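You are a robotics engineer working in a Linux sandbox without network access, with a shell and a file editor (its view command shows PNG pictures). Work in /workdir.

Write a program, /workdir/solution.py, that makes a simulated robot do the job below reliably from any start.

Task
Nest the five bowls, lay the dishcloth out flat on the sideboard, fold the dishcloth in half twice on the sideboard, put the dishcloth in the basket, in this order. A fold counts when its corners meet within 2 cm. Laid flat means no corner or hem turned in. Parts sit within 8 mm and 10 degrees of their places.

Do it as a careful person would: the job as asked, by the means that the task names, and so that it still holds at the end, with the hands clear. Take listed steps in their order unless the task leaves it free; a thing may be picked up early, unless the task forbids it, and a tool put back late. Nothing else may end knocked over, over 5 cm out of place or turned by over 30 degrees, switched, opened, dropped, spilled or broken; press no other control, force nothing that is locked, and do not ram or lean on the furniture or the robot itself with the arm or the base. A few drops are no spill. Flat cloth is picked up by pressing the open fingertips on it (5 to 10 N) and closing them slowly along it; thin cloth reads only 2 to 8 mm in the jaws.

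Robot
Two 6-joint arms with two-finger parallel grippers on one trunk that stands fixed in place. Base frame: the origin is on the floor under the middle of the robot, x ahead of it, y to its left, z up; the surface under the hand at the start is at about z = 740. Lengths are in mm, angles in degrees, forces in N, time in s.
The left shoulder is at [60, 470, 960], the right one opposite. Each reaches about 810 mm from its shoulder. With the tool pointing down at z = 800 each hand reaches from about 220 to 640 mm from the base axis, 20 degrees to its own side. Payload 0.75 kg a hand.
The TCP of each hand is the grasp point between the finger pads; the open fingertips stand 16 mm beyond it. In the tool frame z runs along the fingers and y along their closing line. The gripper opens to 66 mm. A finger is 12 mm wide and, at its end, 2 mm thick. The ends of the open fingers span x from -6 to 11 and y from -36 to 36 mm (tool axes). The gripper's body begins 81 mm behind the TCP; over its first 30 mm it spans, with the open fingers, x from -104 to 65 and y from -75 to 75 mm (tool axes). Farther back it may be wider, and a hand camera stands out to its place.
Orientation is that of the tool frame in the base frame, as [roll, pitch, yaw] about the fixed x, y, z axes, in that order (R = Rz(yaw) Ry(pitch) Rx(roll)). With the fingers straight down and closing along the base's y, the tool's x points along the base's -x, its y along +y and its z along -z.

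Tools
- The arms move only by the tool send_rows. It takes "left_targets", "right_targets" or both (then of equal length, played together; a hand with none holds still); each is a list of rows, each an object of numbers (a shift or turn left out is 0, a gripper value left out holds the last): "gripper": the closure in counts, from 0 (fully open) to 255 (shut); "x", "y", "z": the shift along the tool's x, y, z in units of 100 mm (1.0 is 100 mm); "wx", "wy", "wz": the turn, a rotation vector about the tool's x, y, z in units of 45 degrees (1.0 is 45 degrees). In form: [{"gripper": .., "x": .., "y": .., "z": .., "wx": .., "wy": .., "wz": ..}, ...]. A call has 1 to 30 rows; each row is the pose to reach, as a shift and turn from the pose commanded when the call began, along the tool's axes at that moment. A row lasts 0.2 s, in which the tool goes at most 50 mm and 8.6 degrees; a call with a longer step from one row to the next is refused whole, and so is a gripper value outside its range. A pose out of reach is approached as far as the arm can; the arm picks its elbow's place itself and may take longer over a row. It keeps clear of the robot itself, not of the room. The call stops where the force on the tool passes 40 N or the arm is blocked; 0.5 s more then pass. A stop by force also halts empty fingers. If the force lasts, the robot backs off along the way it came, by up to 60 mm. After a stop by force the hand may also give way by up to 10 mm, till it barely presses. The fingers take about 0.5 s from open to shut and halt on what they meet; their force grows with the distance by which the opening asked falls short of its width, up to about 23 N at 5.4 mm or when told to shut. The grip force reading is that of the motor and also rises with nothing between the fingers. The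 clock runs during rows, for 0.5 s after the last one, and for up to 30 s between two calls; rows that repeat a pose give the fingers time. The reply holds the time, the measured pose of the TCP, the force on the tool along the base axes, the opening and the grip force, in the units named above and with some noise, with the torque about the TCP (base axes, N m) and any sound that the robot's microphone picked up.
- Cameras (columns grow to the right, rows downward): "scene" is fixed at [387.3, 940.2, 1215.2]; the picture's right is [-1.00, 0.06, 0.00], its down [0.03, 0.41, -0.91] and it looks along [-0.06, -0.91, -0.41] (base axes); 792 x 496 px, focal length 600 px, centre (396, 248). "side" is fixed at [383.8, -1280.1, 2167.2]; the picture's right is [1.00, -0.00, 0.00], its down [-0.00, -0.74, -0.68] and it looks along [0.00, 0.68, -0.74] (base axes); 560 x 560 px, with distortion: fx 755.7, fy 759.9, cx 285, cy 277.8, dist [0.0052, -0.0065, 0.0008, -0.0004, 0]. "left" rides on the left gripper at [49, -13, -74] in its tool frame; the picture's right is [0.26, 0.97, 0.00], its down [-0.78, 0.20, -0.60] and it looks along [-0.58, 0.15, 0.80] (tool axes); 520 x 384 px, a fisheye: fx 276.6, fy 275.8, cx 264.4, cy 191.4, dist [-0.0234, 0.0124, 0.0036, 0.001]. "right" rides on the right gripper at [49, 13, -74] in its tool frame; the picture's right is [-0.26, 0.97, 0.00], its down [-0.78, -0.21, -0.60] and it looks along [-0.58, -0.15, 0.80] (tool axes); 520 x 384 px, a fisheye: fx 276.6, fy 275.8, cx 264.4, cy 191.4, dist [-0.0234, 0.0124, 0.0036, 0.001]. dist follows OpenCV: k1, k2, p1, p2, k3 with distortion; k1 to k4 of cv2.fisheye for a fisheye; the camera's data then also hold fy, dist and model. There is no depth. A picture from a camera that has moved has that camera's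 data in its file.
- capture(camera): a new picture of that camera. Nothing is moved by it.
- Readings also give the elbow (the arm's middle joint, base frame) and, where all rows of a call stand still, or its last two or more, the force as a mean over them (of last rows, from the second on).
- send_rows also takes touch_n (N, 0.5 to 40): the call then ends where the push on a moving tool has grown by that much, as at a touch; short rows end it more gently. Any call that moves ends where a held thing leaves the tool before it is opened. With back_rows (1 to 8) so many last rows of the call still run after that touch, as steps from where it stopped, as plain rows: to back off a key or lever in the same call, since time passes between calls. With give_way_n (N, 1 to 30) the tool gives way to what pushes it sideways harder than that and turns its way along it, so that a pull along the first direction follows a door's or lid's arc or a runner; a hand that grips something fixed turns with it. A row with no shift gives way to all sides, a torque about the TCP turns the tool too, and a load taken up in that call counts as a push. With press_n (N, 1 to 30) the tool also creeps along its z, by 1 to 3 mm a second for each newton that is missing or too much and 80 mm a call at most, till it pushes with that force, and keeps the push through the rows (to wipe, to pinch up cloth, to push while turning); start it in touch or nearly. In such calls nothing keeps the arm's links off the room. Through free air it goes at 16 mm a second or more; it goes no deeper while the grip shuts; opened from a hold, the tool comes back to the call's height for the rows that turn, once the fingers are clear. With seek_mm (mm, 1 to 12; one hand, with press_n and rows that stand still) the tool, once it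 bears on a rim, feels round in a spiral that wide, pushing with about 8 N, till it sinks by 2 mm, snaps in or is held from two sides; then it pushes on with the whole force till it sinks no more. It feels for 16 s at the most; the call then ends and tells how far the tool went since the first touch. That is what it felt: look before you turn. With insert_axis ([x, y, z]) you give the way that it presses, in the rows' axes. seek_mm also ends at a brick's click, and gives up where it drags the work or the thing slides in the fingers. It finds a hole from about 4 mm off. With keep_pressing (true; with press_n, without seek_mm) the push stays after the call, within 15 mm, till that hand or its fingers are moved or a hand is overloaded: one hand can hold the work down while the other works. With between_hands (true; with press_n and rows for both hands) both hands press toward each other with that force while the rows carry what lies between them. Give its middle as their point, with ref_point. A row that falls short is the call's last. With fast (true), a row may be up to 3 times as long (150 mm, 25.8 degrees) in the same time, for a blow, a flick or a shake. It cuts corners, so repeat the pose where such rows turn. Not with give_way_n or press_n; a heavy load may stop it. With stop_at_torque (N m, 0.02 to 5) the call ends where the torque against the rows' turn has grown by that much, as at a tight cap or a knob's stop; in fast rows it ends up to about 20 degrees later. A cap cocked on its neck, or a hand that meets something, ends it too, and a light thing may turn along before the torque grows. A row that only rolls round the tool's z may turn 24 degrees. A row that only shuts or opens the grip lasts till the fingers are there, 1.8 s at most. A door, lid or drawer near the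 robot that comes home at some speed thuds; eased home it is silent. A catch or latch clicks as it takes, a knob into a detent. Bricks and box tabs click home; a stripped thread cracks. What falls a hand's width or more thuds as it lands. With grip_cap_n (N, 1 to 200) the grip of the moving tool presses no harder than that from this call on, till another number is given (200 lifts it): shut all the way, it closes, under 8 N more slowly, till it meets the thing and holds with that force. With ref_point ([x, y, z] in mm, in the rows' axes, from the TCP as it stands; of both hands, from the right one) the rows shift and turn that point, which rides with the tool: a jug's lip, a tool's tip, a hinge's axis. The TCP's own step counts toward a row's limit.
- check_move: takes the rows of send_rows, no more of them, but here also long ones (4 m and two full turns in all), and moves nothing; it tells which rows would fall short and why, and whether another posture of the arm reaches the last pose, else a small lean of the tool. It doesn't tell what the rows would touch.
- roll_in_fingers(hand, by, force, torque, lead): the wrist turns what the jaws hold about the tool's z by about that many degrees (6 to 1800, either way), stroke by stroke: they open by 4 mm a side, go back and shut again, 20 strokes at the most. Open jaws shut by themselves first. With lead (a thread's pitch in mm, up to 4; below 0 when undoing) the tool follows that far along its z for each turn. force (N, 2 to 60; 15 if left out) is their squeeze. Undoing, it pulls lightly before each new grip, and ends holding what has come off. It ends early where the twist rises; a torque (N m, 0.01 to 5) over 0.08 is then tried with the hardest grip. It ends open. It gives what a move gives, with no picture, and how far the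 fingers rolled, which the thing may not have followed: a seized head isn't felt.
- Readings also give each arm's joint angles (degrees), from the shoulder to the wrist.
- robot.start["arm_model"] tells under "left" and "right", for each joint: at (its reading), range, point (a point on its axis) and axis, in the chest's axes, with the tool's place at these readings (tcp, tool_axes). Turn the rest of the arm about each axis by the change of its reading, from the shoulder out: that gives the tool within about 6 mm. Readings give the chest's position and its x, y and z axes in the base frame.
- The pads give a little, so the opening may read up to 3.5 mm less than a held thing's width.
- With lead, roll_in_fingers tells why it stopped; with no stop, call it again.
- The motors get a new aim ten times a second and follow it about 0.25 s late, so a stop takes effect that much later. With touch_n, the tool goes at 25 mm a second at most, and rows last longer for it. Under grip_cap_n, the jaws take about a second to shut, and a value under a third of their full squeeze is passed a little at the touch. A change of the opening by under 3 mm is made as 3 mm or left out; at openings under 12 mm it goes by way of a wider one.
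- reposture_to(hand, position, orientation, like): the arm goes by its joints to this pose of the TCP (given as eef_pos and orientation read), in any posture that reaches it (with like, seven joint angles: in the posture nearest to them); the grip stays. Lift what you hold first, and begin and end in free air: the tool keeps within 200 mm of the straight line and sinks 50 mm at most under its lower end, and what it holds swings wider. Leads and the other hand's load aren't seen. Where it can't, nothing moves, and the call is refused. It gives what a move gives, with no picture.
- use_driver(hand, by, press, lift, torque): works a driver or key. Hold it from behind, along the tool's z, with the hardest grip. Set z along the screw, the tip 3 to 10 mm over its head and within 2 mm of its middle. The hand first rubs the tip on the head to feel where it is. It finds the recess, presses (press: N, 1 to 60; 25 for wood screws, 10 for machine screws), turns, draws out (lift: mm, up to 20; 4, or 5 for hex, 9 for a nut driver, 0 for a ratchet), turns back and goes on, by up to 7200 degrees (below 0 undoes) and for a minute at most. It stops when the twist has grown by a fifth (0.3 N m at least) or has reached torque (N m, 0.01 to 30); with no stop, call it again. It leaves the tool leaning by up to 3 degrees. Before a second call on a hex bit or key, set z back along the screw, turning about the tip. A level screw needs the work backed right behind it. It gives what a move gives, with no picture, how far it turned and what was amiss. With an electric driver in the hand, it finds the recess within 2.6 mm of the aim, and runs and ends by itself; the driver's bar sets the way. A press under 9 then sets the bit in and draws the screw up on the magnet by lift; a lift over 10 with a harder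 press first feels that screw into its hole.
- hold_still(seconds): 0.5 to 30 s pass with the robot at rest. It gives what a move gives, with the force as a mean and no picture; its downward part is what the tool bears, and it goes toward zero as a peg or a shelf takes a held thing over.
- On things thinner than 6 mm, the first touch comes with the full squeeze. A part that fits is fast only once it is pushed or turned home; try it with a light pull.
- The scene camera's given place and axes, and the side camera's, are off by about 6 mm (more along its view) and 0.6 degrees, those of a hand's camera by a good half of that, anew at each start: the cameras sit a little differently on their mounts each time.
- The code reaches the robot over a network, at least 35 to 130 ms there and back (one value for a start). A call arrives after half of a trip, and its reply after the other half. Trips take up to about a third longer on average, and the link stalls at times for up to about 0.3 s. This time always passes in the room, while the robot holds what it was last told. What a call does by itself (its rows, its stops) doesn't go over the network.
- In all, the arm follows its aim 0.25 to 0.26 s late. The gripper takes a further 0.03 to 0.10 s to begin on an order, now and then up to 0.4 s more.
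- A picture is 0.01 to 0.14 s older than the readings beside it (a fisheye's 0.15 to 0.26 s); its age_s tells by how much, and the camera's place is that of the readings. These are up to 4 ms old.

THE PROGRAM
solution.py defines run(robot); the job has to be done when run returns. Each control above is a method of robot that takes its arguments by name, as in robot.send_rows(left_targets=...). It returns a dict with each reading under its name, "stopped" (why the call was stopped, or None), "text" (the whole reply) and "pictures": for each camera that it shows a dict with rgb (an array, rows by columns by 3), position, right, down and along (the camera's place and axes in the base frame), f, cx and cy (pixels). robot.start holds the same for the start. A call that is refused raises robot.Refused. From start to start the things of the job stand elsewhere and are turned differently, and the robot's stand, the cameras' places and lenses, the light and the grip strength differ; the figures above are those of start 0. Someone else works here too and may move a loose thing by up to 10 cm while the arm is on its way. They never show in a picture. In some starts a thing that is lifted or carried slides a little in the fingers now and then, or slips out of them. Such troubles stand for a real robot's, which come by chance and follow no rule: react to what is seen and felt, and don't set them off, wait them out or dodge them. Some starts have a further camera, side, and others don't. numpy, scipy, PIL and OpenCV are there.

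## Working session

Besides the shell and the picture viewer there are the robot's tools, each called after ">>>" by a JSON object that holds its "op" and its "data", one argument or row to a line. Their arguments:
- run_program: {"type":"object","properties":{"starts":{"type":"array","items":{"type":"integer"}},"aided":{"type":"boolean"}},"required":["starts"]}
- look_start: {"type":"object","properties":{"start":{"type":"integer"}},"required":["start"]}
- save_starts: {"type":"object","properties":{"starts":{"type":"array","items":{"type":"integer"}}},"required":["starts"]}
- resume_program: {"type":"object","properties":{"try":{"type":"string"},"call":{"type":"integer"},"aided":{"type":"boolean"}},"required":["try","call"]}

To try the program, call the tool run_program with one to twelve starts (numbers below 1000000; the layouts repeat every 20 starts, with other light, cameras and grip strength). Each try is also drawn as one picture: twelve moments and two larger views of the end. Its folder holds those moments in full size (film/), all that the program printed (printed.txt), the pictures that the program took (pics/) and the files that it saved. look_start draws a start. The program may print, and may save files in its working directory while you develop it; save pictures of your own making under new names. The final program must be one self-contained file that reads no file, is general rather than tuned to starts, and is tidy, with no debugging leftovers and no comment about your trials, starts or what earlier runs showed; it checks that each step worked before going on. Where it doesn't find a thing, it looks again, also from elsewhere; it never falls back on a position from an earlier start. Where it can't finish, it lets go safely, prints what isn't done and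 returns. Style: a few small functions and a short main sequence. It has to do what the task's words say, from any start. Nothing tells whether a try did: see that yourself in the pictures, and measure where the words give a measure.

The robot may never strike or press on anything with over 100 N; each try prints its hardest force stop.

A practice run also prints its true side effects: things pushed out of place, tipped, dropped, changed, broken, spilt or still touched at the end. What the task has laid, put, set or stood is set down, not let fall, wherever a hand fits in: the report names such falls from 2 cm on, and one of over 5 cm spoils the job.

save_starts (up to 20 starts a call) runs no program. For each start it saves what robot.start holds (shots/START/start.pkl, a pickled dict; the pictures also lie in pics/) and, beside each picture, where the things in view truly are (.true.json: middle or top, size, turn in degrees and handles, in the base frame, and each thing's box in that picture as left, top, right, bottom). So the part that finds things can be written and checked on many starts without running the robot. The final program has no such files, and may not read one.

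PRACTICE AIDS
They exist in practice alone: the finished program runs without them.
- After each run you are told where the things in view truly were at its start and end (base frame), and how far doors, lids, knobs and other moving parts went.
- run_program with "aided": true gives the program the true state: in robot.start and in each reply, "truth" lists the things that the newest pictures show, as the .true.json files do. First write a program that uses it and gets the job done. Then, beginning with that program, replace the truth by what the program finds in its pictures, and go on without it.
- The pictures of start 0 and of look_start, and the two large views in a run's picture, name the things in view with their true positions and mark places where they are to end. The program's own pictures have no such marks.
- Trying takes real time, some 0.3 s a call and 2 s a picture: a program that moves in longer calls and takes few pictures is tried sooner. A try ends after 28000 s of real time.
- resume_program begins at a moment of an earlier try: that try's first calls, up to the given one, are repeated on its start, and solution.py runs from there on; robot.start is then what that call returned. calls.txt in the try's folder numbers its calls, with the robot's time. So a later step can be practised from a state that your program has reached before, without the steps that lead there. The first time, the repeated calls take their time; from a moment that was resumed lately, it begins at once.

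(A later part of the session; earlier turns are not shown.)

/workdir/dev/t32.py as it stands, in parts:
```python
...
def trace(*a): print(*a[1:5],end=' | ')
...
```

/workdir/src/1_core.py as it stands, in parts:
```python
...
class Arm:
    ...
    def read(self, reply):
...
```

>>> {"op": "run_program", "data": {
  "starts": [212,213,214,215,216,217,218,219,220,221,222,223],
  "aided": true
}}

```text
start 212: the program ran to its end; ended at 559 s after 366 calls; force stops 0; side effects: none; picture: runs/104_start212/film.png
truly, at the start (base frame, mm): blue prep bowl middle [343.0, 242.0, 765.0], turned -107.0 degrees; green prep bowl middle [566.0, 363.0, 763.0], turned -101.0 degrees; yellow prep bowl middle [401.0, 369.0, 761.0], turned -70.0 degrees; orange prep bowl middle [474.0, 144.0, 759.0], turned -56.0 degrees; red prep bowl middle [582.0, 176.0, 757.0], turned -100.0 degrees; dishcloth middle [417.0, -27.0, 753.0], its own corners [[337.0, 77.0, 741.0], [332.0, -116.0, 741.0], [520.0, -131.0, 751.0], [513.0, 61.0, 741.0]], 40% lying open; sideboard top [448.0, -30.0, 740.0], turned 90.0 degrees; cloth basket top [440.0, -355.0, 744.0], turned -90.0 degrees; basket middle [440.0, -355.0, 762.0], turned -90.0 degrees
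truly, at the end (base frame, mm): blue prep bowl middle [344.0, 367.0, 765.0], turned -105.0 degrees; green prep bowl middle [345.0, 368.0, 767.0], turned -88.0 degrees; yellow prep bowl middle [344.0, 371.0, 769.0], turned -70.0 degrees; orange prep bowl middle [342.0, 368.0, 771.0], turned -78.0 degrees; red prep bowl middle [343.0, 370.0, 773.0], turned -49.0 degrees; dishcloth middle [463.0, -370.0, 753.0], its own corners [[548.0, -444.0, 746.0], [548.0, -436.0, 745.0], [543.0, -438.0, 745.0], [543.0, -435.0, 750.0]], 25% lying open; sideboard top [448.0, -30.0, 740.0], turned 90.0 degrees; cloth basket top [440.0, -355.0, 744.0], turned -90.0 degrees; basket middle [440.0, -355.0, 762.0], turned -90.0 degrees

start 213: the program ran to its end; ended at 597 s after 403 calls; force stops 0; side effects: none; picture: runs/104_start213/film.png
truly, at the start (base frame, mm): blue prep bowl middle [351.0, 196.0, 765.0], turned -73.0 degrees; green prep bowl middle [561.0, 363.0, 763.0], turned -86.0 degrees; yellow prep bowl middle [393.0, 359.0, 761.0], turned -106.0 degrees; orange prep bowl middle [473.0, 212.0, 759.0], turned -88.0 degrees; red prep bowl middle [583.0, 139.0, 757.0], turned -56.0 degrees; dishcloth middle [417.0, -28.0, 753.0], its own corners [[337.0, 77.0, 741.0], [332.0, -116.0, 741.0], [520.0, -131.0, 751.0], [513.0, 60.0, 741.0]], 40% lying open; sideboard top [448.0, -30.0, 740.0], turned 90.0 degrees; cloth basket top [440.0, -355.0, 744.0], turned -90.0 degrees
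truly, at the end (base frame, mm): blue prep bowl middle [352.0, 365.0, 765.0], turned -74.0 degrees; green prep bowl middle [352.0, 366.0, 767.0], turned -74.0 degrees; yellow prep bowl middle [354.0, 368.0, 769.0], turned -103.0 degrees; orange prep bowl middle [353.0, 367.0, 771.0], turned -83.0 degrees; red prep bowl middle [353.0, 369.0, 773.0], turned -16.0 degrees; dishcloth middle [451.0, -366.0, 754.0], its own corners [[538.0, -436.0, 747.0], [535.0, -413.0, 749.0], [527.0, -436.0, 745.0], [529.0, -436.0, 749.0]], 23% lying open; sideboard top [448.0, -30.0, 740.0], turned 90.0 degrees; cloth basket top [440.0, -355.0, 744.0], turned -90.0 degrees; basket middle [440.0, -355.0, 762.0], turned -90.0 degrees

start 214: the program ran to its end; ended at 549 s after 362 calls; force stops 0; side effects: none; picture: runs/104_start214/film.png
truly, at the start (base frame, mm): blue prep bowl middle [333.0, 201.0, 765.0], turned -99.0 degrees; green prep bowl middle [572.0, 353.0, 763.0], turned -90.0 degrees; yellow prep bowl middle [464.0, 382.0, 761.0], turned -90.0 degrees; orange prep bowl middle [504.0, 166.0, 759.0], turned -80.0 degrees; red prep bowl middle [545.0, 249.0, 757.0], turned -77.0 degrees; dishcloth middle [417.0, -28.0, 753.0], its own corners [[337.0, 77.0, 741.0], [332.0, -116.0, 741.0], [520.0, -131.0, 751.0], [513.0, 60.0, 741.0]], 40% lying open; sideboard top [448.0, -30.0, 740.0], turned 90.0 degrees; cloth basket top [440.0, -355.0, 744.0], turned -90.0 degrees; basket middle [440.0, -355.0, 762.0], turned -90.0 degrees
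truly, at the end (base frame, mm): blue prep bowl middle [332.0, 366.0, 765.0], turned -100.0 degrees; green prep bowl middle [334.0, 368.0, 767.0], turned -61.0 degrees; yellow prep bowl middle [334.0, 370.0, 769.0], turned -83.0 degrees; orange prep bowl middle [332.0, 368.0, 771.0], turned -111.0 degrees; red prep bowl middle [332.0, 371.0, 773.0], turned -62.0 degrees; dishcloth middle [453.0, -340.0, 754.0], its own corners [[537.0, -412.0, 747.0], [537.0, -397.0, 746.0], [536.0, -410.0, 745.0], [527.0, -409.0, 751.0]], 24% lying open; sideboard top [448.0, -30.0, 740.0], turned 90.0 degrees; cloth basket top [440.0, -355.0, 744.0], turned -90.0 degrees; basket middle [440.0, -355.0, 762.0], turned -90.0 degrees

start 215: the program ran to its end; ended at 561 s after 382 calls; force stops 0; side effects: none; picture: runs/104_start215/film.png
truly, at the start (base frame, mm): blue prep bowl middle [358.0, 226.0, 765.0], turned -93.0 degrees; green prep bowl middle [552.0, 358.0, 763.0], turned -93.0 degrees; yellow prep bowl middle [416.0, 358.0, 761.0], turned -78.0 degrees; orange prep bowl middle [481.0, 239.0, 759.0], turned -82.0 degrees; red prep bowl middle [537.0, 131.0, 757.0], turned -105.0 degrees; dishcloth middle [417.0, -27.0, 753.0], its own corners [[337.0, 77.0, 741.0], [332.0, -116.0, 741.0], [520.0, -131.0, 751.0], [513.0, 61.0, 741.0]], 40% lying open; sideboard top [448.0, -30.0, 740.0], turned 90.0 degrees; cloth basket top [440.0, -355.0, 744.0], turned -90.0 degrees; basket middle [440.0, -355.0, 762.0], turned -90.0 degrees
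truly, at the end (base frame, mm): blue prep bowl middle [359.0, 364.0, 765.0], turned -93.0 degrees; green prep bowl middle [359.0, 364.0, 767.0], turned -84.0 degrees; yellow prep bowl middle [359.0, 368.0, 769.0], turned -79.0 degrees; orange prep bowl middle [359.0, 367.0, 771.0], turned -85.0 degrees; red prep bowl middle [360.0, 364.0, 773.0], turned -162.0 degrees; dishcloth middle [458.0, -364.0, 753.0], its own corners [[540.0, -440.0, 749.0], [536.0, -433.0, 748.0], [534.0, -441.0, 748.0], [528.0, -435.0, 753.0]], 23% lying open; sideboard top [448.0, -30.0, 740.0], turned 90.0 degrees; cloth basket top [440.0, -355.0, 744.0], turned -90.0 degrees; basket middle [440.0, -355.0, 762.0], turned -90.0 degrees

start 216: the program ran to its end; ended at 575 s after 387 calls; force stops 0; side effects: none; picture: runs/104_start216/film.png
truly, at the start (base frame, mm): blue prep bowl middle [324.0, 319.0, 765.0], turned -90.0 degrees; green prep bowl middle [577.0, 352.0, 763.0], turned -91.0 degrees; yellow prep bowl middle [469.0, 342.0, 761.0], turned -87.0 degrees; orange prep bowl middle [527.0, 145.0, 759.0], turned -78.0 degrees; red prep bowl middle [474.0, 245.0, 757.0], turned -107.0 degrees; dishcloth middle [417.0, -27.0, 753.0], its own corners [[337.0, 77.0, 741.0], [332.0, -116.0, 741.0], [520.0, -131.0, 751.0], [513.0, 61.0, 741.0]], 40% lying open; sideboard top [448.0, -30.0, 740.0], turned 90.0 degrees; cloth basket top [440.0, -355.0, 744.0], turned -90.0 degrees; basket middle [440.0, -355.0, 762.0], turned -90.0 degrees
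truly, at the end (base frame, mm): blue prep bowl middle [322.0, 373.0, 765.0], turned -87.0 degrees; green prep bowl middle [322.0, 368.0, 767.0], turned -165.0 degrees; yellow prep bowl middle [323.0, 373.0, 769.0], turned -81.0 degrees; orange prep bowl middle [325.0, 370.0, 771.0], turned -138.0 degrees; red prep bowl middle [323.0, 369.0, 773.0], turned -106.0 degrees; dishcloth middle [445.0, -359.0, 753.0], its own corners [[528.0, -429.0, 748.0], [527.0, -426.0, 746.0], [525.0, -427.0, 745.0], [522.0, -429.0, 753.0]], 24% lying open; sideboard top [448.0, -30.0, 740.0], turned 90.0 degrees; cloth basket top [440.0, -355.0, 744.0], turned -90.0 degrees; basket middle [440.0, -355.0, 762.0], turned -90.0 degrees

start 217: the program ran to its end; ended at 593 s after 401 calls; force stops 0; side effects: none; picture: runs/104_start217/film.png
truly, at the start (base frame, mm): blue prep bowl middle [339.0, 253.0, 765.0], turned -93.0 degrees; green prep bowl middle [581.0, 360.0, 763.0], turned -88.0 degrees; yellow prep bowl middle [468.0, 363.0, 761.0], turned -84.0 degrees; orange prep bowl middle [554.0, 144.0, 759.0], turned -82.0 degrees; red prep bowl middle [483.0, 228.0, 757.0], turned -91.0 degrees; dishcloth middle [417.0, -27.0, 753.0], its own corners [[337.0, 77.0, 741.0], [332.0, -116.0, 741.0], [520.0, -131.0, 751.0], [513.0, 61.0, 741.0]], 40% lying open; sideboard top [448.0, -30.0, 740.0], turned 90.0 degrees; cloth basket top [440.0, -355.0, 744.0], turned -90.0 degrees; basket middle [440.0, -355.0, 762.0], turned -90.0 degrees
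truly, at the end (base frame, mm): blue prep bowl middle [340.0, 367.0, 765.0], turned -93.0 degrees; green prep bowl middle [340.0, 367.0, 767.0], turned -58.0 degrees; yellow prep bowl middle [341.0, 371.0, 769.0], turned -82.0 degrees; orange prep bowl middle [340.0, 372.0, 771.0], turned -138.0 degrees; red prep bowl middle [338.0, 370.0, 773.0], turned -97.0 degrees; dishcloth middle [463.0, -352.0, 752.0], its own corners [[539.0, -439.0, 745.0], [538.0, -415.0, 745.0], [531.0, -433.0, 746.0], [520.0, -437.0, 752.0]], 26% lying open; sideboard top [448.0, -30.0, 740.0], turned 90.0 degrees; cloth basket top [440.0, -355.0, 744.0], turned -90.0 degrees; basket middle [440.0, -355.0, 762.0], turned -90.0 degrees

start 218: the program ran to its end; ended at 601 s after 412 calls; force stops 0; side effects: none; picture: runs/104_start218/film.png
truly, at the start (base frame, mm): blue prep bowl middle [361.0, 168.0, 765.0], turned -100.0 degrees; green prep bowl middle [542.0, 361.0, 763.0], turned -95.0 degrees; yellow prep bowl middle [396.0, 384.0, 761.0], turned -90.0 degrees; orange prep bowl middle [585.0, 124.0, 759.0], turned -90.0 degrees; red prep bowl middle [557.0, 233.0, 757.0], turned -62.0 degrees; dishcloth middle [417.0, -28.0, 753.0], its own corners [[337.0, 77.0, 741.0], [332.0, -116.0, 741.0], [520.0, -131.0, 751.0], [513.0, 60.0, 741.0]], 40% lying open; sideboard top [448.0, -30.0, 740.0], turned 90.0 degrees; cloth basket top [440.0, -355.0, 744.0], turned -90.0 degrees; basket middle [440.0, -355.0, 762.0], turned -90.0 degrees
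truly, at the end (base frame, mm): blue prep bowl middle [364.0, 363.0, 765.0], turned -100.0 degrees; green prep bowl middle [366.0, 365.0, 767.0], turned -96.0 degrees; yellow prep bowl middle [366.0, 369.0, 769.0], turned -89.0 degrees; orange prep bowl middle [363.0, 368.0, 771.0], turned -168.0 degrees; red prep bowl middle [364.0, 368.0, 773.0], turned -85.0 degrees; dishcloth middle [454.0, -350.0, 752.0], its own corners [[534.0, -447.0, 745.0], [499.0, -427.0, 747.0], [518.0, -427.0, 745.0], [510.0, -445.0, 747.0]], 29% lying open; sideboard top [448.0, -30.0, 740.0], turned 90.0 degrees; cloth basket top [440.0, -355.0, 744.0], turned -90.0 degrees; basket middle [440.0, -355.0, 762.0], turned -90.0 degrees

start 219: the program ran to its end; ended at 464 s after 331 calls; force stops 0; side effects: none; picture: runs/104_start219/film.png
truly, at the start (base frame, mm): blue prep bowl middle [338.0, 182.0, 765.0], turned -87.0 degrees; green prep bowl middle [546.0, 363.0, 763.0], turned -88.0 degrees; yellow prep bowl middle [428.0, 353.0, 761.0], turned -83.0 degrees; orange prep bowl middle [547.0, 136.0, 759.0], turned -61.0 degrees; red prep bowl middle [499.0, 254.0, 757.0], turned -76.0 degrees; dishcloth middle [417.0, -28.0, 753.0], its own corners [[337.0, 77.0, 741.0], [332.0, -116.0, 741.0], [520.0, -131.0, 751.0], [513.0, 60.0, 741.0]], 40% lying open; sideboard top [448.0, -30.0, 740.0], turned 90.0 degrees; cloth basket top [440.0, -355.0, 744.0], turned -90.0 degrees
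truly, at the end (base frame, mm): blue prep bowl middle [342.0, 366.0, 765.0], turned -87.0 degrees; green prep bowl middle [343.0, 363.0, 767.0], turned -69.0 degrees; yellow prep bowl middle [344.0, 367.0, 769.0], turned -79.0 degrees; orange prep bowl middle [342.0, 363.0, 771.0], turned -118.0 degrees; red prep bowl middle [344.0, 365.0, 773.0], turned -69.0 degrees; dishcloth middle [428.0, 18.0, 747.0], its own corners [[526.0, 70.0, 741.0], [479.0, 112.0, 743.0], [484.0, 106.0, 741.0], [528.0, 61.0, 743.0]], 32% lying open; sideboard top [448.0, -30.0, 740.0], turned 90.0 degrees; cloth basket top [440.0, -355.0, 744.0], turned -90.0 degrees; basket middle [440.0, -355.0, 762.0], turned -90.0 degrees
Stopped, as a fold did not come out even. Not done: fold it in half again; put it in the basket.

start 220: the program ran to its end; ended at 571 s after 386 calls; force stops 0; side effects: none; picture: runs/104_start220/film.png
truly, at the start (base frame, mm): blue prep bowl middle [337.0, 271.0, 765.0], turned -92.0 degrees; green prep bowl middle [542.0, 370.0, 763.0], turned -90.0 degrees; yellow prep bowl middle [436.0, 351.0, 761.0], turned -90.0 degrees; orange prep bowl middle [562.0, 136.0, 759.0], turned -85.0 degrees; red prep bowl middle [501.0, 243.0, 757.0], turned -108.0 degrees; dishcloth middle [417.0, -27.0, 753.0], its own corners [[337.0, 77.0, 741.0], [332.0, -116.0, 741.0], [520.0, -131.0, 751.0], [513.0, 61.0, 741.0]], 40% lying open; sideboard top [448.0, -30.0, 740.0], turned 90.0 degrees; cloth basket top [440.0, -355.0, 744.0], turned -90.0 degrees; basket middle [440.0, -355.0, 762.0], turned -90.0 degrees
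truly, at the end (base frame, mm): blue prep bowl middle [335.0, 365.0, 765.0], turned -94.0 degrees; green prep bowl middle [336.0, 366.0, 767.0], turned -92.0 degrees; yellow prep bowl middle [337.0, 370.0, 769.0], turned -90.0 degrees; orange prep bowl middle [338.0, 370.0, 771.0], turned -178.0 degrees; red prep bowl middle [336.0, 368.0, 773.0], turned -129.0 degrees; dishcloth middle [455.0, -366.0, 753.0], its own corners [[538.0, -439.0, 747.0], [541.0, -427.0, 748.0], [539.0, -426.0, 745.0], [527.0, -434.0, 756.0]], 24% lying open; sideboard top [448.0, -30.0, 740.0], turned 90.0 degrees; cloth basket top [440.0, -355.0, 744.0], turned -90.0 degrees; basket middle [440.0, -355.0, 762.0], turned -90.0 degrees

start 221: the program ran to its end; ended at 588 s after 391 calls; force stops 0; side effects: none; picture: runs/104_start221/film.png
truly, at the start (base frame, mm): blue prep bowl middle [338.0, 221.0, 765.0], turned -95.0 degrees; green prep bowl middle [567.0, 344.0, 763.0], turned -90.0 degrees; yellow prep bowl middle [382.0, 354.0, 761.0], turned -108.0 degrees; orange prep bowl middle [534.0, 141.0, 759.0], turned -122.0 degrees; red prep bowl middle [515.0, 241.0, 757.0], turned -86.0 degrees; dishcloth middle [417.0, -28.0, 753.0], its own corners [[337.0, 77.0, 741.0], [332.0, -116.0, 741.0], [520.0, -131.0, 751.0], [513.0, 60.0, 741.0]], 40% lying open; sideboard top [448.0, -30.0, 740.0], turned 90.0 degrees; cloth basket top [440.0, -355.0, 744.0], turned -90.0 degrees; basket middle [440.0, -355.0, 762.0], turned -90.0 degrees
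truly, at the end (base frame, mm): blue prep bowl middle [341.0, 367.0, 765.0], turned -97.0 degrees; green prep bowl middle [343.0, 369.0, 767.0], turned -63.0 degrees; yellow prep bowl middle [344.0, 373.0, 769.0], turned -103.0 degrees; orange prep bowl middle [345.0, 372.0, 771.0], turned 177.0 degrees; red prep bowl middle [344.0, 370.0, 773.0], turned -136.0 degrees; dishcloth middle [457.0, -354.0, 753.0], its own corners [[542.0, -426.0, 745.0], [541.0, -418.0, 745.0], [534.0, -424.0, 745.0], [531.0, -429.0, 752.0]], 25% lying open; sideboard top [448.0, -30.0, 740.0], turned 90.0 degrees; cloth basket top [440.0, -355.0, 744.0], turned -90.0 degrees; basket middle [440.0, -355.0, 762.0], turned -90.0 degrees

start 222: the program ran to its end; ended at 560 s after 384 calls; force stops 0; side effects: none; picture: runs/104_start222/film.png
truly, at the start (base frame, mm): blue prep bowl middle [339.0, 320.0, 765.0], turned -74.0 degrees; green prep bowl middle [574.0, 368.0, 763.0], turned -90.0 degrees; yellow prep bowl middle [465.0, 355.0, 761.0], turned -100.0 degrees; orange prep bowl middle [436.0, 149.0, 759.0], turned -88.0 degrees; red prep bowl middle [561.0, 210.0, 757.0], turned -98.0 degrees; dishcloth middle [417.0, -28.0, 753.0], its own corners [[337.0, 77.0, 741.0], [332.0, -116.0, 741.0], [520.0, -131.0, 751.0], [513.0, 60.0, 741.0]], 40% lying open; sideboard top [448.0, -30.0, 740.0], turned 90.0 degrees; cloth basket top [440.0, -355.0, 744.0], turned -90.0 degrees
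truly, at the end (base frame, mm): blue prep bowl middle [337.0, 368.0, 765.0], turned -74.0 degrees; green prep bowl middle [337.0, 370.0, 767.0], turned -70.0 degrees; yellow prep bowl middle [336.0, 373.0, 769.0], turned -100.0 degrees; orange prep bowl middle [338.0, 372.0, 771.0], turned -85.0 degrees; red prep bowl middle [336.0, 370.0, 773.0], turned 170.0 degrees; dishcloth middle [451.0, -353.0, 753.0], its own corners [[532.0, -425.0, 748.0], [527.0, -428.0, 747.0], [526.0, -427.0, 745.0], [520.0, -427.0, 752.0]], 25% lying open; sideboard top [448.0, -30.0, 740.0], turned 90.0 degrees; cloth basket top [440.0, -355.0, 744.0], turned -90.0 degrees; basket middle [440.0, -355.0, 762.0], turned -90.0 degrees

start 223: the program ran to its end; ended at 576 s after 394 calls; force stops 0; side effects: none; picture: runs/104_start223/film.png
truly, at the start (base frame, mm): blue prep bowl middle [333.0, 289.0, 765.0], turned -99.0 degrees; green prep bowl middle [557.0, 373.0, 763.0], turned -90.0 degrees; yellow prep bowl middle [449.0, 369.0, 761.0], turned -96.0 degrees; orange prep bowl middle [462.0, 164.0, 759.0], turned -93.0 degrees; red prep bowl middle [545.0, 149.0, 757.0], turned -103.0 degrees; dishcloth middle [417.0, -27.0, 753.0], its own corners [[337.0, 77.0, 741.0], [332.0, -116.0, 741.0], [520.0, -131.0, 751.0], [513.0, 61.0, 741.0]], 40% lying open; sideboard top [448.0, -30.0, 740.0], turned 90.0 degrees; cloth basket top [440.0, -355.0, 744.0], turned -90.0 degrees
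truly, at the end (base frame, mm): blue prep bowl middle [333.0, 366.0, 765.0], turned -98.0 degrees; green prep bowl middle [335.0, 367.0, 767.0], turned -59.0 degrees; yellow prep bowl middle [337.0, 371.0, 769.0], turned -96.0 degrees; orange prep bowl middle [337.0, 368.0, 771.0], turned -105.0 degrees; red prep bowl middle [334.0, 367.0, 773.0], turned -174.0 degrees; dishcloth middle [461.0, -362.0, 753.0], its own corners [[536.0, -444.0, 745.0], [537.0, -430.0, 746.0], [535.0, -426.0, 745.0], [527.0, -448.0, 750.0]], 25% lying open; sideboard top [448.0, -30.0, 740.0], turned 90.0 degrees; cloth basket top [440.0, -355.0, 744.0], turned -90.0 degrees; basket middle [440.0, -355.0, 762.0], turned -90.0 degrees
```

```bash
cd /workdir; ls -ld --time-style=full-iso runs/104_start*/trace.txt | awk '{print $7,$9}' | cut -c1-8,19- | tr '\n' ' '; echo; python3 dev/row.py V,fold1,in:t,spread:L,hang1:R,turn:N,hover:t,low:c,dabbed:c 104 | cut -c1-260; python3 dev/row.py V,slid,over:t,beak,down,free,stroked,dab10:c 104| cut -c1-230; grep -h "MISHAP\|UNFIN\|capped\|tighten\|eased" runs/104_start*/trace.txt | cut -c1-120
```

```text
12:42:56 runs/104_start212/trace.txt 12:44:14 runs/104_start213/trace.txt 12:42:47 runs/104_start214/trace.txt 12:43:20 runs/104_start215/trace.txt 12:42:41 runs/104_start216/trace.txt 12:43:34 runs/104_start217/trace.txt 12:44:16 runs/104_start218/trace.txt 12:26:13 runs/104_start219/trace.txt 12:44:17 runs/104_start220/trace.txt 12:43:15 runs/104_start221/trace.txt 12:42:51 runs/104_start222/trace.txt 12:43:32 runs/104_start223/trace.txt 
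104 212 18,1 - fol(2,-2|1,1) in2.2[[10,21],[14,13]] spr(5,-7) han(-1,-14) tur(3,-5|NR 464,100) hov482[465.101.743.][[-1.0,-1.0],[2.0,-6.0]] low25.2 -4,-1 1,7 3,2 0,-7 dab11.5 -4,5 1,2 4,-3 -2,-3
104 213 20,1 - fol(1,-4|-2,-1) in2.2[[2,36],[3,28]] spr(6,-6) han(2,-17) tur(-12,-16|NR 519,69) hov482[499.73.743.][[20.0,-4.0],[8.0,-20.0]] low34.4 -6,-1 2,6 6,3 -2,-8 dab7.8 0,-2 -2,4 1,0 1,-2
104 214 18,4 - fol(1,-3|3,0) in2.2[[14,22],[14,15]] spr(3,-4) han(-3,-20) tur(4,-2|NR 479,102) hov482[475.99.743.][[4.0,3.0],[8.0,1.0]] low25.0 -4,-5 1,9 5,7 -2,-10 dab12.2 -2,2 2,3 4,1 -4,-5
104 215 20,4 - fol(0,-3|0,0) in2.6[[11,24],[13,16]] spr(5,-7) han(4,-30) tur(3,-2|NR 481,94) hov482[480.95.743.][[1.0,-1.0],[4.0,-2.0]] low25.1 -3,-3 0,6 3,5 1,-8 dab10.8 -2,6 2,0 4,-1 -2,-4
104 216 18,1 - fol(5,-3|0,0) in2.5[[12,31],[13,25]] spr(5,-5) han(-3,-23) tur(3,-2|NR 466,112) hov482[476.106.743.][[-10.0,6.0],[-7.0,4.0]] low26.7 -4,-2 1,6 4,4 -1,-8 dab9.4 -3,5 1,0 3,-2 -2,-2
104 217 20,1 - fol(3,-3|2,1) in2.2[[11,23],[12,15]] spr(4,-6) han(-7,-16) tur(0,-1|NR 478,101) hov482[482.100.743.][[-4.0,1.0],[-4.0,-0.0]] low24.8 -4,-4 2,8 2,7 1,-11 dab14.5 -3,6 0,2 0,0 2,-7
104 218 18,4 - fol(8,8|43,-27) in2.4[[-3,41],[10,19]] spr(16,-17) han(-16,-17) tur(-2,18|NR 488,73) hov482[484.94.743.][[4.0,-21.0],[2.0,-3.0]] low37.2 -10,9 6,-8 3,8 2,-9 dab38.4 -4,18 6,-19 4,-2 -5,2
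104 219 20,4 - fol(0,-2|1,-1) in2.5[[15,17],[11,11]] spr(-5,-4) han(7,-33) tur(6,-5|NR 478,112) hov482[480.113.743.][[-1.0,-1.0],[4.0,-7.0]] - -
104 220 18,1 - fol(2,-2|1,1) in2.4[[10,19],[8,13]] spr(3,-4) han(-8,-12) tur(2,-5|NR 494,98) hov482[485.105.743.][[9.0,-7.0],[11.0,-12.0]] low22.8 -4,-4 2,8 3,3 -1,-8 dab8.7 0,2 0,4 2,-2 -2,-4
104 221 20,1 - fol(0,-1|1,0) in2.4[[12,29],[15,21]] spr(8,-6) han(-8,-18) tur(-1,0|NR 471,98) hov482[477.96.743.][[-6.0,2.0],[-7.0,2.0]] low25.8 -4,-2 2,6 0,6 2,-9 dab9.1 -2,4 1,0 0,-1 1,-3
104 222 18,4 - fol(-1,-1|2,-1) in2.4[[11,24],[15,16]] spr(7,-8) han(-2,-14) tur(3,-4|NR 470,96) hov482[469.95.743.][[1.0,2.0],[4.0,-3.0]] low25.6 -7,-2 1,7 5,3 0,-9 dab13.7 -6,4 2,2 6,-2 -1,-5
104 223 20,4 - fol(2,-3|3,4) in2.6[[12,25],[13,19]] spr(4,-4) han(-3,-26) tur(0,-3|NR 469,105) hov482[468.106.743.][[1.0,-1.0],[1.0,-4.0]] low27.6 -2,-2 2,5 2,2 0,-6 dab10.0 -2,6 0,0 2,-3 -1,-2
104 212 18,1 - sli11.2 ove-83[[7,-16],[2,-17],[-4,-16],[-1,-13]] bea9.5 dow10.2 fre11.0 str8.7 dab11.0 2,-6 2,2 -2,0 -2,3
104 213 20,1 - sli6.1 ove-97[[5,-19],[11,-18],[7,-19],[7,-18]] bea18.2 dow17.1 fre21.6 str24.1 dab24.7 6,-6 3,17 -5,-6 -3,-6
104 214 18,4 - sli13.0 ove-94[[5,-12],[4,-15],[0,-17],[0,-6]] bea12.2 dow12.4 fre24.1 str19.1 dab16.4 3,-5 3,10 2,-3 -7,-2
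104 215 20,4 - sli10.0 ove-96[[6,-17],[0,-16],[-3,-18],[-1,-11]] bea13.0 dow11.6 fre15.4 str12.7 dab13.6 6,-3 2,4 0,-4 -6,2
104 216 18,1 - sli10.3 ove-80[[3,-7],[-4,-6],[-7,-7],[-6,-3]] bea18.0 dow17.9 fre17.5 str8.8 dab9.1 2,-1 2,2 0,1 -4,-1
104 217 20,1 - sli17.7 ove-92[[7,-16],[3,-14],[1,-13],[-8,-11]] bea19.3 dow20.9 fre18.8 str29.5 dab29.3 7,-8 6,16 -1,-2 -12,-6
104 218 18,4 - sli36.1 ove-94[[11,-22],[-20,-1],[-7,-13],[-12,-9]] bea26.2 dow30.2 fre31.7 str38.3 dab40.4 19,-10 -16,10 3,10 -5,-8
104 219 20,4 - - - - - - - -
104 220 18,1 - sli13.5 ove-91[[1,-17],[3,-19],[-3,-17],[-8,-13]] bea17.0 dow25.4 fre23.3 str17.5 dab18.1 2,-8 5,4 3,6 -9,-2
104 221 20,1 - sli8.6 ove-91[[2,-13],[-2,-11],[-2,-10],[-5,-10]] bea15.7 dow27.6 fre21.0 str17.1 dab16.4 5,-2 4,6 -3,0 -6,-5
104 222 18,4 - sli12.7 ove-89[[9,-7],[2,-11],[-3,-10],[0,-4]] bea12.2 dow12.7 fre12.7 str12.1 dab12.8 6,2 1,-1 0,0 -6,0
104 223 20,4 - sli9.5 ove-90[[6,-20],[0,-17],[-2,-16],[-1,-15]] bea14.0 dow14.1 fre24.7 str22.4 dab23.9 2,-7 3,7 1,11 -7,-11
342 #232 eased [(2.2, 32.4, -7.9, 2.2), (2.2, 29.2, -2.3, 1.8)]
508 #341 capped [(4.8, 21.0)]
523 #359 capped [(7.3, 5.7)]
524 #360 eased [(6.0, 3.0, -0.7, 3.1)]
525 #361 tighten False 4.4 17.1
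534 #362 capped [(3.1, 6.9)]
535 #363 eased [(2.9, 5.7, -3.5, -1.0)]
536 #364 tighten False 2.9 6.2
538 #365 tighten True 2.1 20.8
554 #377 capped [(1.9, 19.5)]
446 #318 MISHAP the fingers lost their hold
459 #325 MISHAP a fold did not come out even
462 #329 UNFINISHED a fold did not come out even
530 #364 capped [(3.3, 20.5)]
544 #368 capped [(3.1, 20.7)]
522 #361 capped [(1.8, 33.0)]
533 #370 capped [(3.5, 20.7)]
```

```bash
cd /workdir && sed -n '/checkpoint flat/,/checkpoint fold1/p' runs/104_start218/trace.txt | cut -c1-220; grep "flat?" runs/104_start218/trace.txt | cut -c1-200; echo; sed -n '/ hanging /,$p' runs/104_start219/trace.txt | cut -c1-220; python3 - <<'E'
import pickle
L,_=pickle.load(open('/workdir/runs/104_start219/log.pkl','rb'))
for i in range(284,320):
    n,k,r=L[i]; print(i+1,n[:4],r.get('t'),r.get('left_width'),r.get('left_gripper_force'),r.get('right_width'),r.get('right_gripper_force'),r.get('left_eef_pos'),r.get('right_eef_pos'),r.get('stopped'))
E
uptime; nproc
```

```text
320 #229 checkpoint flat | [[281, 183, 744], [283, -172, 741], [559, -176, 741], [560, 183, 741]] top 744 open 1.00
324 #231 hem right 25.5 [ 0.1 -0.   0. ] | [[281, 183, 744], [283, -172, 741], [559, -176, 741], [560, 183, 741]] top 744 open 1.00
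329 #233 hem left 16.5 [0.2 0.  0. ] | [[281, 183, 744], [283, -172, 741], [559, -176, 741], [560, 183, 741]] top 744 open 1.00
338 #242 press [([-0.9, -0.9, 1.4], 11.1, 0.11), ([0.5, -0.6, 0.2], 13.5, 0.09)]
345 #243 closed [(2.4, 17.7, 6.5), (2.2, 33.6, 8.2)]
356 #251 hang | GAPS [14, -1, -1] [47, -26, -2] NL [501, 121, 761] NR [482, -205, 779] top 895 open 0.20
368 #259 checkpoint fold1 | GAPS [8, 8, 1] [43, -27, 0] NL [464, 120, 741] NR [430, -199, 741] top 765 open 0.56
320 #229 flat? [355. 275. 357. 280.] [452. 450.] 0.95 | [[281, 183, 744], [283, -172, 741], [559, -176, 741], [560, 183, 741]] top 744 open 1.00

408 #292 hanging [   5.   64. -118.] [ 1. -0.  6.] [[-2, -3, -4], [5, -9, -2]] | GAPS [7, -6, 2] [2, 0, 2] NL [399, 138, 757] NR [473, -208, 741] top 886 open 0.37
412 #294 round 28 [ 0.05  0.36 -0.93] [1.   0.   0.05] | GAPS [7, -7, 3] [2, 0, 2] NL [398, 139, 758] NR [473, -206, 741] top 888 open 0.37
414 #295 in 2.5 [[15, 17], [11, 11]] | GAPS [1, -7, 2] [2, 0, 2] NL [400, 136, 758] NR [473, -204, 741] top 888 open 0.36
420 #299 spread 132 | GAPS [-5, -4, -1] [1, 0, 2] NL [496, 115, 892] NR [470, -155, 741] top 900 open 0.41
426 #302 hang | GAPS [-4, -3, -3] [7, -33, -3] NL [498, 202, 1086] NR [476, 227, 752] top 1094 open 0.07
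435 #308 turn [477. -83. 882.] | GAPS [-4, -3, -1] [6, -5, -2] NL [493, -76, 886] NR [478, 112, 743] top 893 open 0.33
445 #316 !! send_rows stopped in row 2 (right hand): the held thing left the tool; the commanded pose is now the measured one
445 #317 hover 482 [480. 113. 743.] [[-1.0, -1.0], [4.0, -7.0]] | SPREAD 85.6 at [492, 83, 773] [[13, -24, 32], [-13, 29, -30], [-8, 23, -32], [8, -27, 30]] top 810 open 0.28
446 #318 MISHAP the fingers lost their hold
459 #325 OUTLINE [423.  21.] [186. 189.] 77 25179 | SPREAD 70.7 at [504, 87, 742] [[22, -17, -1], [-25, 25, 1], [-20, 19, -1], [24, -26, 1]] top 786 open 0.32
459 #325 MISHAP a fold did not come out even
462 #329 OUTLINE [423.  22.] [188. 190.] 76 25157 | SPREAD 70.7 at [504, 87, 742] [[22, -17, -1], [-25, 25, 1], [-20, 19, -1], [24, -26, 1]] top 786 open 0.32
462 #329 UNFINISHED a fold did not come out even
285 send 399.1 66.0 0.0 1.8 21.5 [402.0, 330.5, 927.2] [385.8, 78.1, 837.8] None
286 send 400.9 66.0 0.1 1.8 20.8 [402.0, 330.5, 927.4] [395.2, 60.7, 879.4] None
287 send 401.9 66.0 0.0 1.8 20.8 [402.0, 330.5, 927.5] [395.3, 60.6, 879.5] None
288 send 402.8 66.0 0.0 1.8 21.1 [402.0, 330.5, 927.6] [398.2, 65.1, 891.5] None
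289 send 406.8 66.0 0.1 1.8 21.4 [418.5, 149.9, 863.1] [398.9, 65.6, 894.8] None
290 capt None None None None None None None None
291 send 408.3 66.0 0.0 1.8 20.4 [407.6, 188.7, 818.4] [398.9, 65.9, 895.8] None
292 capt None None None None None None None None
293 send 409.6 56.0 0.1 1.8 20.6 [395.2, 156.0, 802.6] [399.2, 66.0, 896.5] None
294 send 411.6 56.0 0.0 1.8 21.4 [398.0, 128.8, 774.0] [399.6, 66.0, 897.6] None
295 send 414.3 2.5 15.4 1.8 21.1 [398.8, 127.4, 774.1] [399.8, 66.2, 898.6] None
296 send 415.7 2.5 16.1 1.8 21.2 [432.7, 137.5, 775.5] [387.7, 73.5, 893.6] None
297 send 417.3 2.5 16.0 2.0 21.5 [470.9, 134.0, 811.7] [378.8, 80.5, 897.1] None
298 send 418.9 2.5 15.5 2.0 21.3 [485.8, 123.5, 856.9] [369.6, 88.3, 901.4] None
299 send 420.4 2.5 15.9 2.2 21.1 [480.7, 119.4, 895.9] [358.4, 97.4, 907.0] None
300 send 421.8 2.5 16.0 2.2 20.9 [481.7, 126.1, 959.2] [359.4, 103.6, 962.4] None
301 send 423.8 2.5 15.5 2.2 21.1 [483.8, 142.2, 1039.7] [361.6, 117.4, 1036.9] None
302 send 425.6 2.5 15.2 2.5 20.8 [484.6, 204.9, 1091.3] [361.5, 180.1, 1084.1] None
303 send 427.2 2.5 15.8 2.5 20.7 [483.4, 139.8, 1073.9] [358.9, 117.8, 1062.7] None
304 send 429.0 2.5 15.6 2.5 20.9 [480.9, 71.0, 1052.6] [357.9, 47.4, 1043.2] None
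305 send 430.4 2.5 15.4 2.5 21.0 [480.5, 33.7, 1023.7] [356.3, 8.7, 1019.7] None
306 send 431.8 2.5 16.3 2.5 21.0 [480.4, -10.1, 989.0] [356.5, -33.7, 988.2] None
307 send 433.1 2.5 15.3 2.5 21.0 [481.7, -48.0, 945.6] [356.8, -71.4, 948.3] None
308 send 434.9 2.5 15.6 2.2 20.9 [479.1, -71.1, 889.3] [355.9, -93.8, 892.9] None
309 send 436.3 2.5 16.2 2.0 21.0 [478.7, -31.9, 872.9] [361.3, -56.6, 888.3] None
310 send 437.7 2.5 14.8 2.0 20.6 [480.6, 10.3, 851.5] [362.2, -10.4, 876.4] None
311 send 439.2 2.5 15.8 2.0 20.5 [475.0, 42.4, 825.4] [356.1, 26.9, 853.6] None
312 send 440.6 2.5 15.8 2.0 20.8 [479.6, 59.1, 808.3] [357.9, 47.2, 830.5] None
313 send 441.6 2.5 16.0 2.0 21.4 [479.7, 59.4, 807.6] [358.1, 47.7, 830.8] None
314 send 442.5 2.5 15.5 2.2 21.3 [481.9, 59.9, 808.2] [355.7, 46.2, 824.9] None
315 send 443.5 2.5 15.6 2.5 21.2 [481.5, 61.1, 805.1] [353.4, 44.7, 821.0] None
316 send 445.2 2.5 16.1 0.0 16.9 [490.0, 64.2, 808.6] [345.4, 50.9, 821.3] stopped in row 2 (right hand): the held thing left the tool; the commanded pose is now the measured one
317 capt None None None None None None None None
318 send 446.5 2.5 15.3 0.0 16.2 [497.7, 61.2, 807.9] [366.8, 45.4, 821.3] None
319 send 448.9 2.5 15.3 0.0 16.2 [498.3, 60.5, 768.7] [367.3, 45.7, 821.5] None
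320 send 449.9 17.5 0.0 0.0 16.3 [498.1, 60.8, 765.9] [367.4, 45.7, 821.6] None
 12:45:46 up 20:15,  0 users,  load average: 0.04, 0.03, 0.03
2
```

View /workdir/runs/104_start218/film.png

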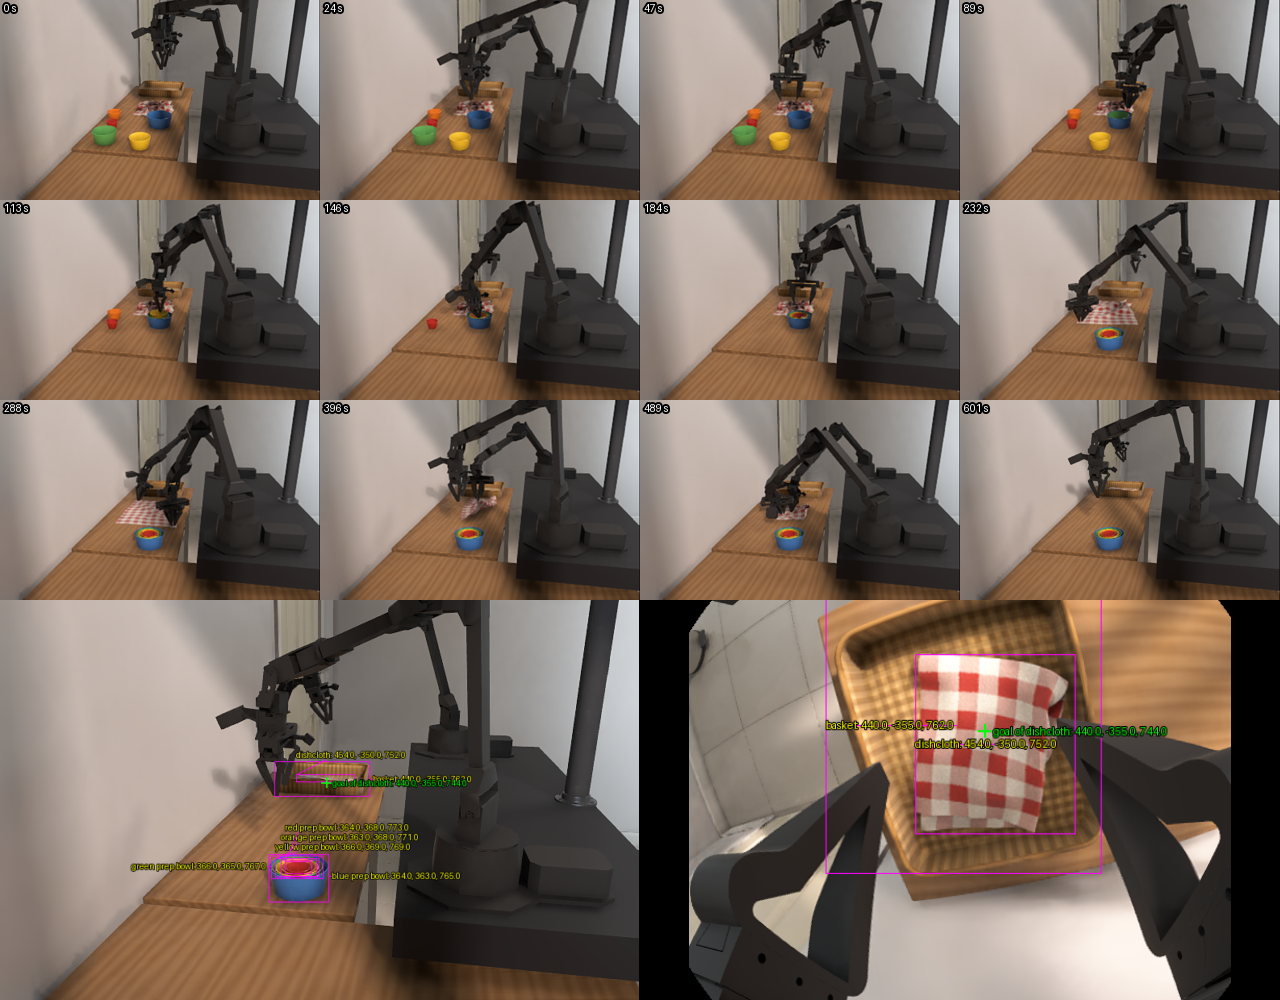

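```bash
cd /workdir && python3 - <<'E'
import re,glob,pickle,numpy as np
for r in sorted(glob.glob('runs/10[1-4]_start*')):
    t=open(r+'/trace.txt').read()
    try:
        fl=re.findall(r'flat\? (\[.*?\]) (\[.*?\]) (\S+) \| (\[\[.*?\]\])',t)[-1]; T=np.array(eval(fl[3]))
        hr=re.search(r'hem right (\S+) \[ ?(\S+)',t); hl=re.search(r'hem left (\S+) \[ ?(\S+)',t)
        g=re.search(r'fold1 \| GAPS (\[.*?\]) (\[.*?\])',t); h=re.search(r' hang \| GAPS (\[.*?\]) (\[.*?\]) NL (\[.*?\]) NR (\[.*?\])',t)
        S=[round(np.linalg.norm(T[i]-T[(i+1)%4])) for i in range(4)]
        print(r[-3:],fl[0].replace('.',''),fl[2],'true',*S,'hem',hr[1],hl[1],'b',hr[2],hl[2],'z',eval(h[3])[2],eval(h[4])[2],g[1].replace(' ',''),g[2].replace(' ',''))
    except Exception as e: print(r,e)
E
ls runs/104_start218/pics | tr '\n' ' ' | cut -c1-2500
```

```text
176 [356 271 361 276] 0.925 true 353 272 357 275 hem 23.5 14.5 b -0.4 0.6 z 762 762 [9,-1,1] [0,-4,1]
177 [354 272 359 279] 0.936 true 358 274 358 278 hem 24.5 15.5 b -0.8 1.5 z 761 759 [1,-3,2] [2,2,1]
178 [354 274 358 279] 0.945 true 354 274 359 278 hem 25.5 16.5 b -1. 0.4 z 761 761 [1,-3,1] [2,0,2]
179 [356 274 360 280] 0.942 true 356 274 359 278 hem 24.5 15.5 b -0.6 0.6 z 761 762 [1,-3,1] [3,0,2]
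180 [357 273 357 277] 0.951 true 354 274 359 276 hem 26.5 13.5 b -0.6 1.3 z 759 759 [2,-4,1] [2,1,1]
181 [358 273 361 280] 0.965 true 357 273 359 278 hem 22.5 15.5 b -0.7 1.1 z 761 761 [0,-3,2] [1,0,2]
182 [358 274 360 280] 0.96 true 356 274 358 279 hem 24.5 14.5 b -1. 1.3 z 758 761 [2,-4,2] [0,2,2]
183 [356 272 358 278] 0.948 true 356 273 358 277 hem 24.5 15.5 b -1.2 1.8 z 762 763 [1,-3,1] [3,2,1]
184 [352 277 359 276] 0.931 true 353 274 359 276 hem 25.5 16.5 b -1.2 1.1 z 764 762 [1,-2,2] [2,0,2]
185 [355 275 356 280] 0.942 true 356 275 359 279 hem 26.5 16.5 b -0.5 0.4 z 761 764 [2,-1,1] [2,1,1]
186 [357 271 361 278] 0.956 true 355 274 359 277 hem 22.5 15.5 b -0.2 2.1 z 763 764 [0,-2,2] [1,-1,2]
187 [358 275 359 278] 0.947 true 357 275 359 277 hem 24.5 15.5 b -0.6 1.7 z 761 761 [1,-3,1] [1,-1,2]
188 [356 273 359 278] 0.941 true 358 275 358 277 hem 24.5 15.5 b -0.8 0.7 z 760 759 [3,-4,1] [2,2,1]
189 [357 273 358 278] 0.945 true 356 275 358 278 hem 24.5 16.5 b 0.2 1.1 z 763 762 [3,-1,1] [3,3,1]
190 [359 275 358 275] 0.936 true 358 274 359 275 hem 25.5 13.5 b -0.5 0.7 z 762 758 [2,-2,1] [4,1,1]
191 [355 271 359 278] 0.927 true 354 273 358 279 hem 23.5 16.5 b -0.8 1.4 z 761 762 [2,-3,1] [1,0,1]
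192 [354 274 359 279] 0.936 true 355 274 358 278 hem 24.5 15.5 b -0.4 1.4 z 762 764 [2,-2,1] [3,2,1]
193 [358 275 358 277] 0.955 true 356 276 360 277 hem 25.5 15.5 b -0.2 0.8 z 763 761 [3,-5,2] [-4,1,2]
194 [360 272 358 278] 0.961 true 356 273 359 277 hem 23.5 14.5 b -0.9 0.1 z 762 762 [5,-3,1] [3,-1,2]
195 [357 273 358 277] 0.952 true 355 274 359 277 hem 24.5 16.5 b -0.8 1.1 z 760 762 [2,-3,1] [2,-1,2]
196 [359 272 361 279] 0.965 true 356 274 357 277 hem 23.5 16.5 b 0.3 0.6 z 761 761 [5,-2,1] [-2,1,2]
197 [354 272 360 279] 0.929 true 356 273 358 277 hem 23.5 13.5 b -0.3 1.7 z 759 759 [0,-2,2] [2,2,1]
198 [357 276 357 278] 0.947 true 357 275 358 277 hem 24.5 16.5 b 0.3 0.2 z 762 760 [1,-2,2] [2,-1,2]
199 [354 272 358 277] 0.941 true 355 271 357 277 hem 23.5 15.5 b -1.6 0.9 z 760 761 [1,-2,2] [2,1,1]
200 [359 275 357 279] 0.977 true 355 274 359 278 hem 25.5 14.5 b 0.6 1.3 z 759 760 [0,-3,2] [1,1,2]
201 [356 271 361 279] 0.959 true 354 273 358 278 hem 22.5 15.5 b -0.5 1.4 z 761 763 [1,-2,1] [1,1,2]
202 [356 270 358 278] 0.946 true 353 271 357 277 hem 24.5 16.5 b 0.1 1.2 z 760 762 [3,-3,1] [1,1,2]
203 [354 271 358 279] 0.942 true 355 274 359 279 hem 23.5 17.5 b -0.3 1.4 z 760 764 [2,-3,2] [1,0,2]
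204 [351 276 358 279] 0.947 true 354 274 358 278 hem 25.5 16.5 b -0.5 0.9 z 762 759 [3,-1,1] [2,3,1]
205 [355 274 356 279] 0.962 true 355 273 358 278 hem 24.5 16.5 b -0.4 0.1 z 761 762 [1,-3,1] [1,0,2]
206 [358 272 361 279] 0.949 true 356 275 359 278 hem 21.5 15.5 b -0.5 0.8 z 762 763 [2,-3,1] [1,1,2]
207 [359 274 357 276] 0.948 true 358 274 357 276 hem 23.5 14.5 b -0.3 1.8 z 762 762 [1,-4,1] [0,-1,2]
208 [354 274 359 277] 0.967 true 355 274 358 276 hem 23.5 17.5 b -0.2 1.4 z 764 760 [2,-3,2] [2,0,2]
209 [357 272 358 278] 0.935 true 356 273 358 278 hem 23.5 16.5 b -0. 1.1 z 762 763 [0,-2,2] [2,-1,2]
210 [355 274 357 277] 0.944 true 355 273 358 276 hem 23.5 15.5 b -0.6 1. z 762 760 [2,-4,1] [2,0,2]
211 [357 272 358 279] 0.95 true 357 275 358 278 hem 25.5 15.5 b 0.1 1. z 760 765 [1,-1,1] [1,-1,2]
212 [356 274 358 278] 0.951 true 356 275 357 277 hem 25.5 15.5 b -0.4 1.1 z 761 762 [2,-2,1] [1,1,1]
213 [358 272 358 278] 0.939 true 356 274 359 278 hem 24.5 15.5 b -0.3 0.8 z 761 759 [1,-4,2] [-2,-1,2]
214 [358 273 356 276] 0.951 true 355 273 358 276 hem 23.5 14.5 b -0.5 0.3 z 760 761 [1,-3,2] [3,0,2]
215 [357 274 358 278] 0.949 true 355 274 357 278 hem 24.5 16.5 b -0.6 1.1 z 762 761 [0,-3,2] [0,0,2]
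216 [356 272 361 280] 0.943 true 354 273 356 278 hem 21.5 15.5 b -0.5 0.6 z 761 761 [5,-3,1] [0,0,2]
217 [355 275 359 276] 0.948 true 357 276 357 274 hem 24.5 14.5 b -0.7 1.4 z 761 761 [3,-3,1] [2,1,1]
218 [355 275 357 280] 0.95 true 355 276 359 279 hem 25.5 16.5 b 0.1 0.2 z 761 779 [8,8,1] [43,-27,0]
219 [357 274 359 279] 0.97 true 356 275 359 278 hem 24.5 17.5 b -0.5 0.9 z 760 763 [0,-2,2] [1,-1,2]
220 [357 275 359 278] 0.957 true 353 274 359 277 hem 26.5 14.5 b -0.8 0.8 z 758 760 [2,-2,1] [1,1,1]
221 [356 273 362 278] 0.951 true 354 274 357 276 hem 24.5 13.5 b 0.8 0.4 z 762 762 [0,-1,2] [1,0,2]
222 [359 275 359 279] 0.961 true 355 276 359 277 hem 24.5 16.5 b -0.6 0.7 z 761 763 [-1,-1,2] [2,-1,2]
223 [357 273 359 280] 0.946 true 357 275 358 279 hem 24.5 16.5 b 0. 0.6 z 762 764 [2,-3,1] [3,4,1]
000_left.json 000_left.png 000_right.json 000_right.png 000_scene.json 000_scene.png 000_side.json 000_side.png 005_right.json 005_right.png 007_right.json 007_right.png 010_right.json 010_right.png 012_right.json 012_right.png 014_right.json 014_right.png 017_right.json 017_right.png 019_right.json 019_right.png 022_right.json 022_right.png 026_left.json 026_left.png 028_left.json 028_left.png 031_left.json 031_left.png 033_left.json 033_left.png 036_left.json 036_left.png 038_left.json 038_left.png 041_left.json 041_left.png 043_left.json 043_left.png 048_left.json 048_left.png 064_right.json 064_right.png 076_left.json 076_left.png 081_left.json 081_left.png 095_right.json 095_right.png 103_left.json 103_left.png 108_left.json 108_left.png 124_right.json 124_right.png 133_left.json 133_left.png 136_left.json 136_left.png 149_right.json 149_right.png 162_left.json 162_left.png 165_left.json 165_left.png 172_left.json 172_left.png 174_right.json 174_right.png 177_right.json 177_right.png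 187_left.json 187_left.png 198_left.json 198_left.png 200_left.json 200_left.png 210_left.json 210_left.png 212_right.json 212_right.png 225_right.json 225_right.png 228_left.json 228_left.png 243_left.json 243_left.png 245_right.json 245_right.png 256_left.json 256_left.png 258_right.json 258_right.png 260_right.json 260_right.png 262_left.json 262_left.png 265_right.json 265_right.png 267_right.json 267_right.png 269_left.json 269_left.png 301_right.json 301_right.png 303_right.json 303_right.png 306_left.json 306_left.png 322_left.json 322_left.png 324_left.json 324_left.png 355_left.json 355_left.png 362_left.json 362_left.png 401_right.json 401_right.png 403_right.json 403_right.png 405_right.json 405_right.png 416_right.json 416_right.png 424_right.json 424_right.png 426_right.json 426_right.png 457_right.json 457_right.png 
```

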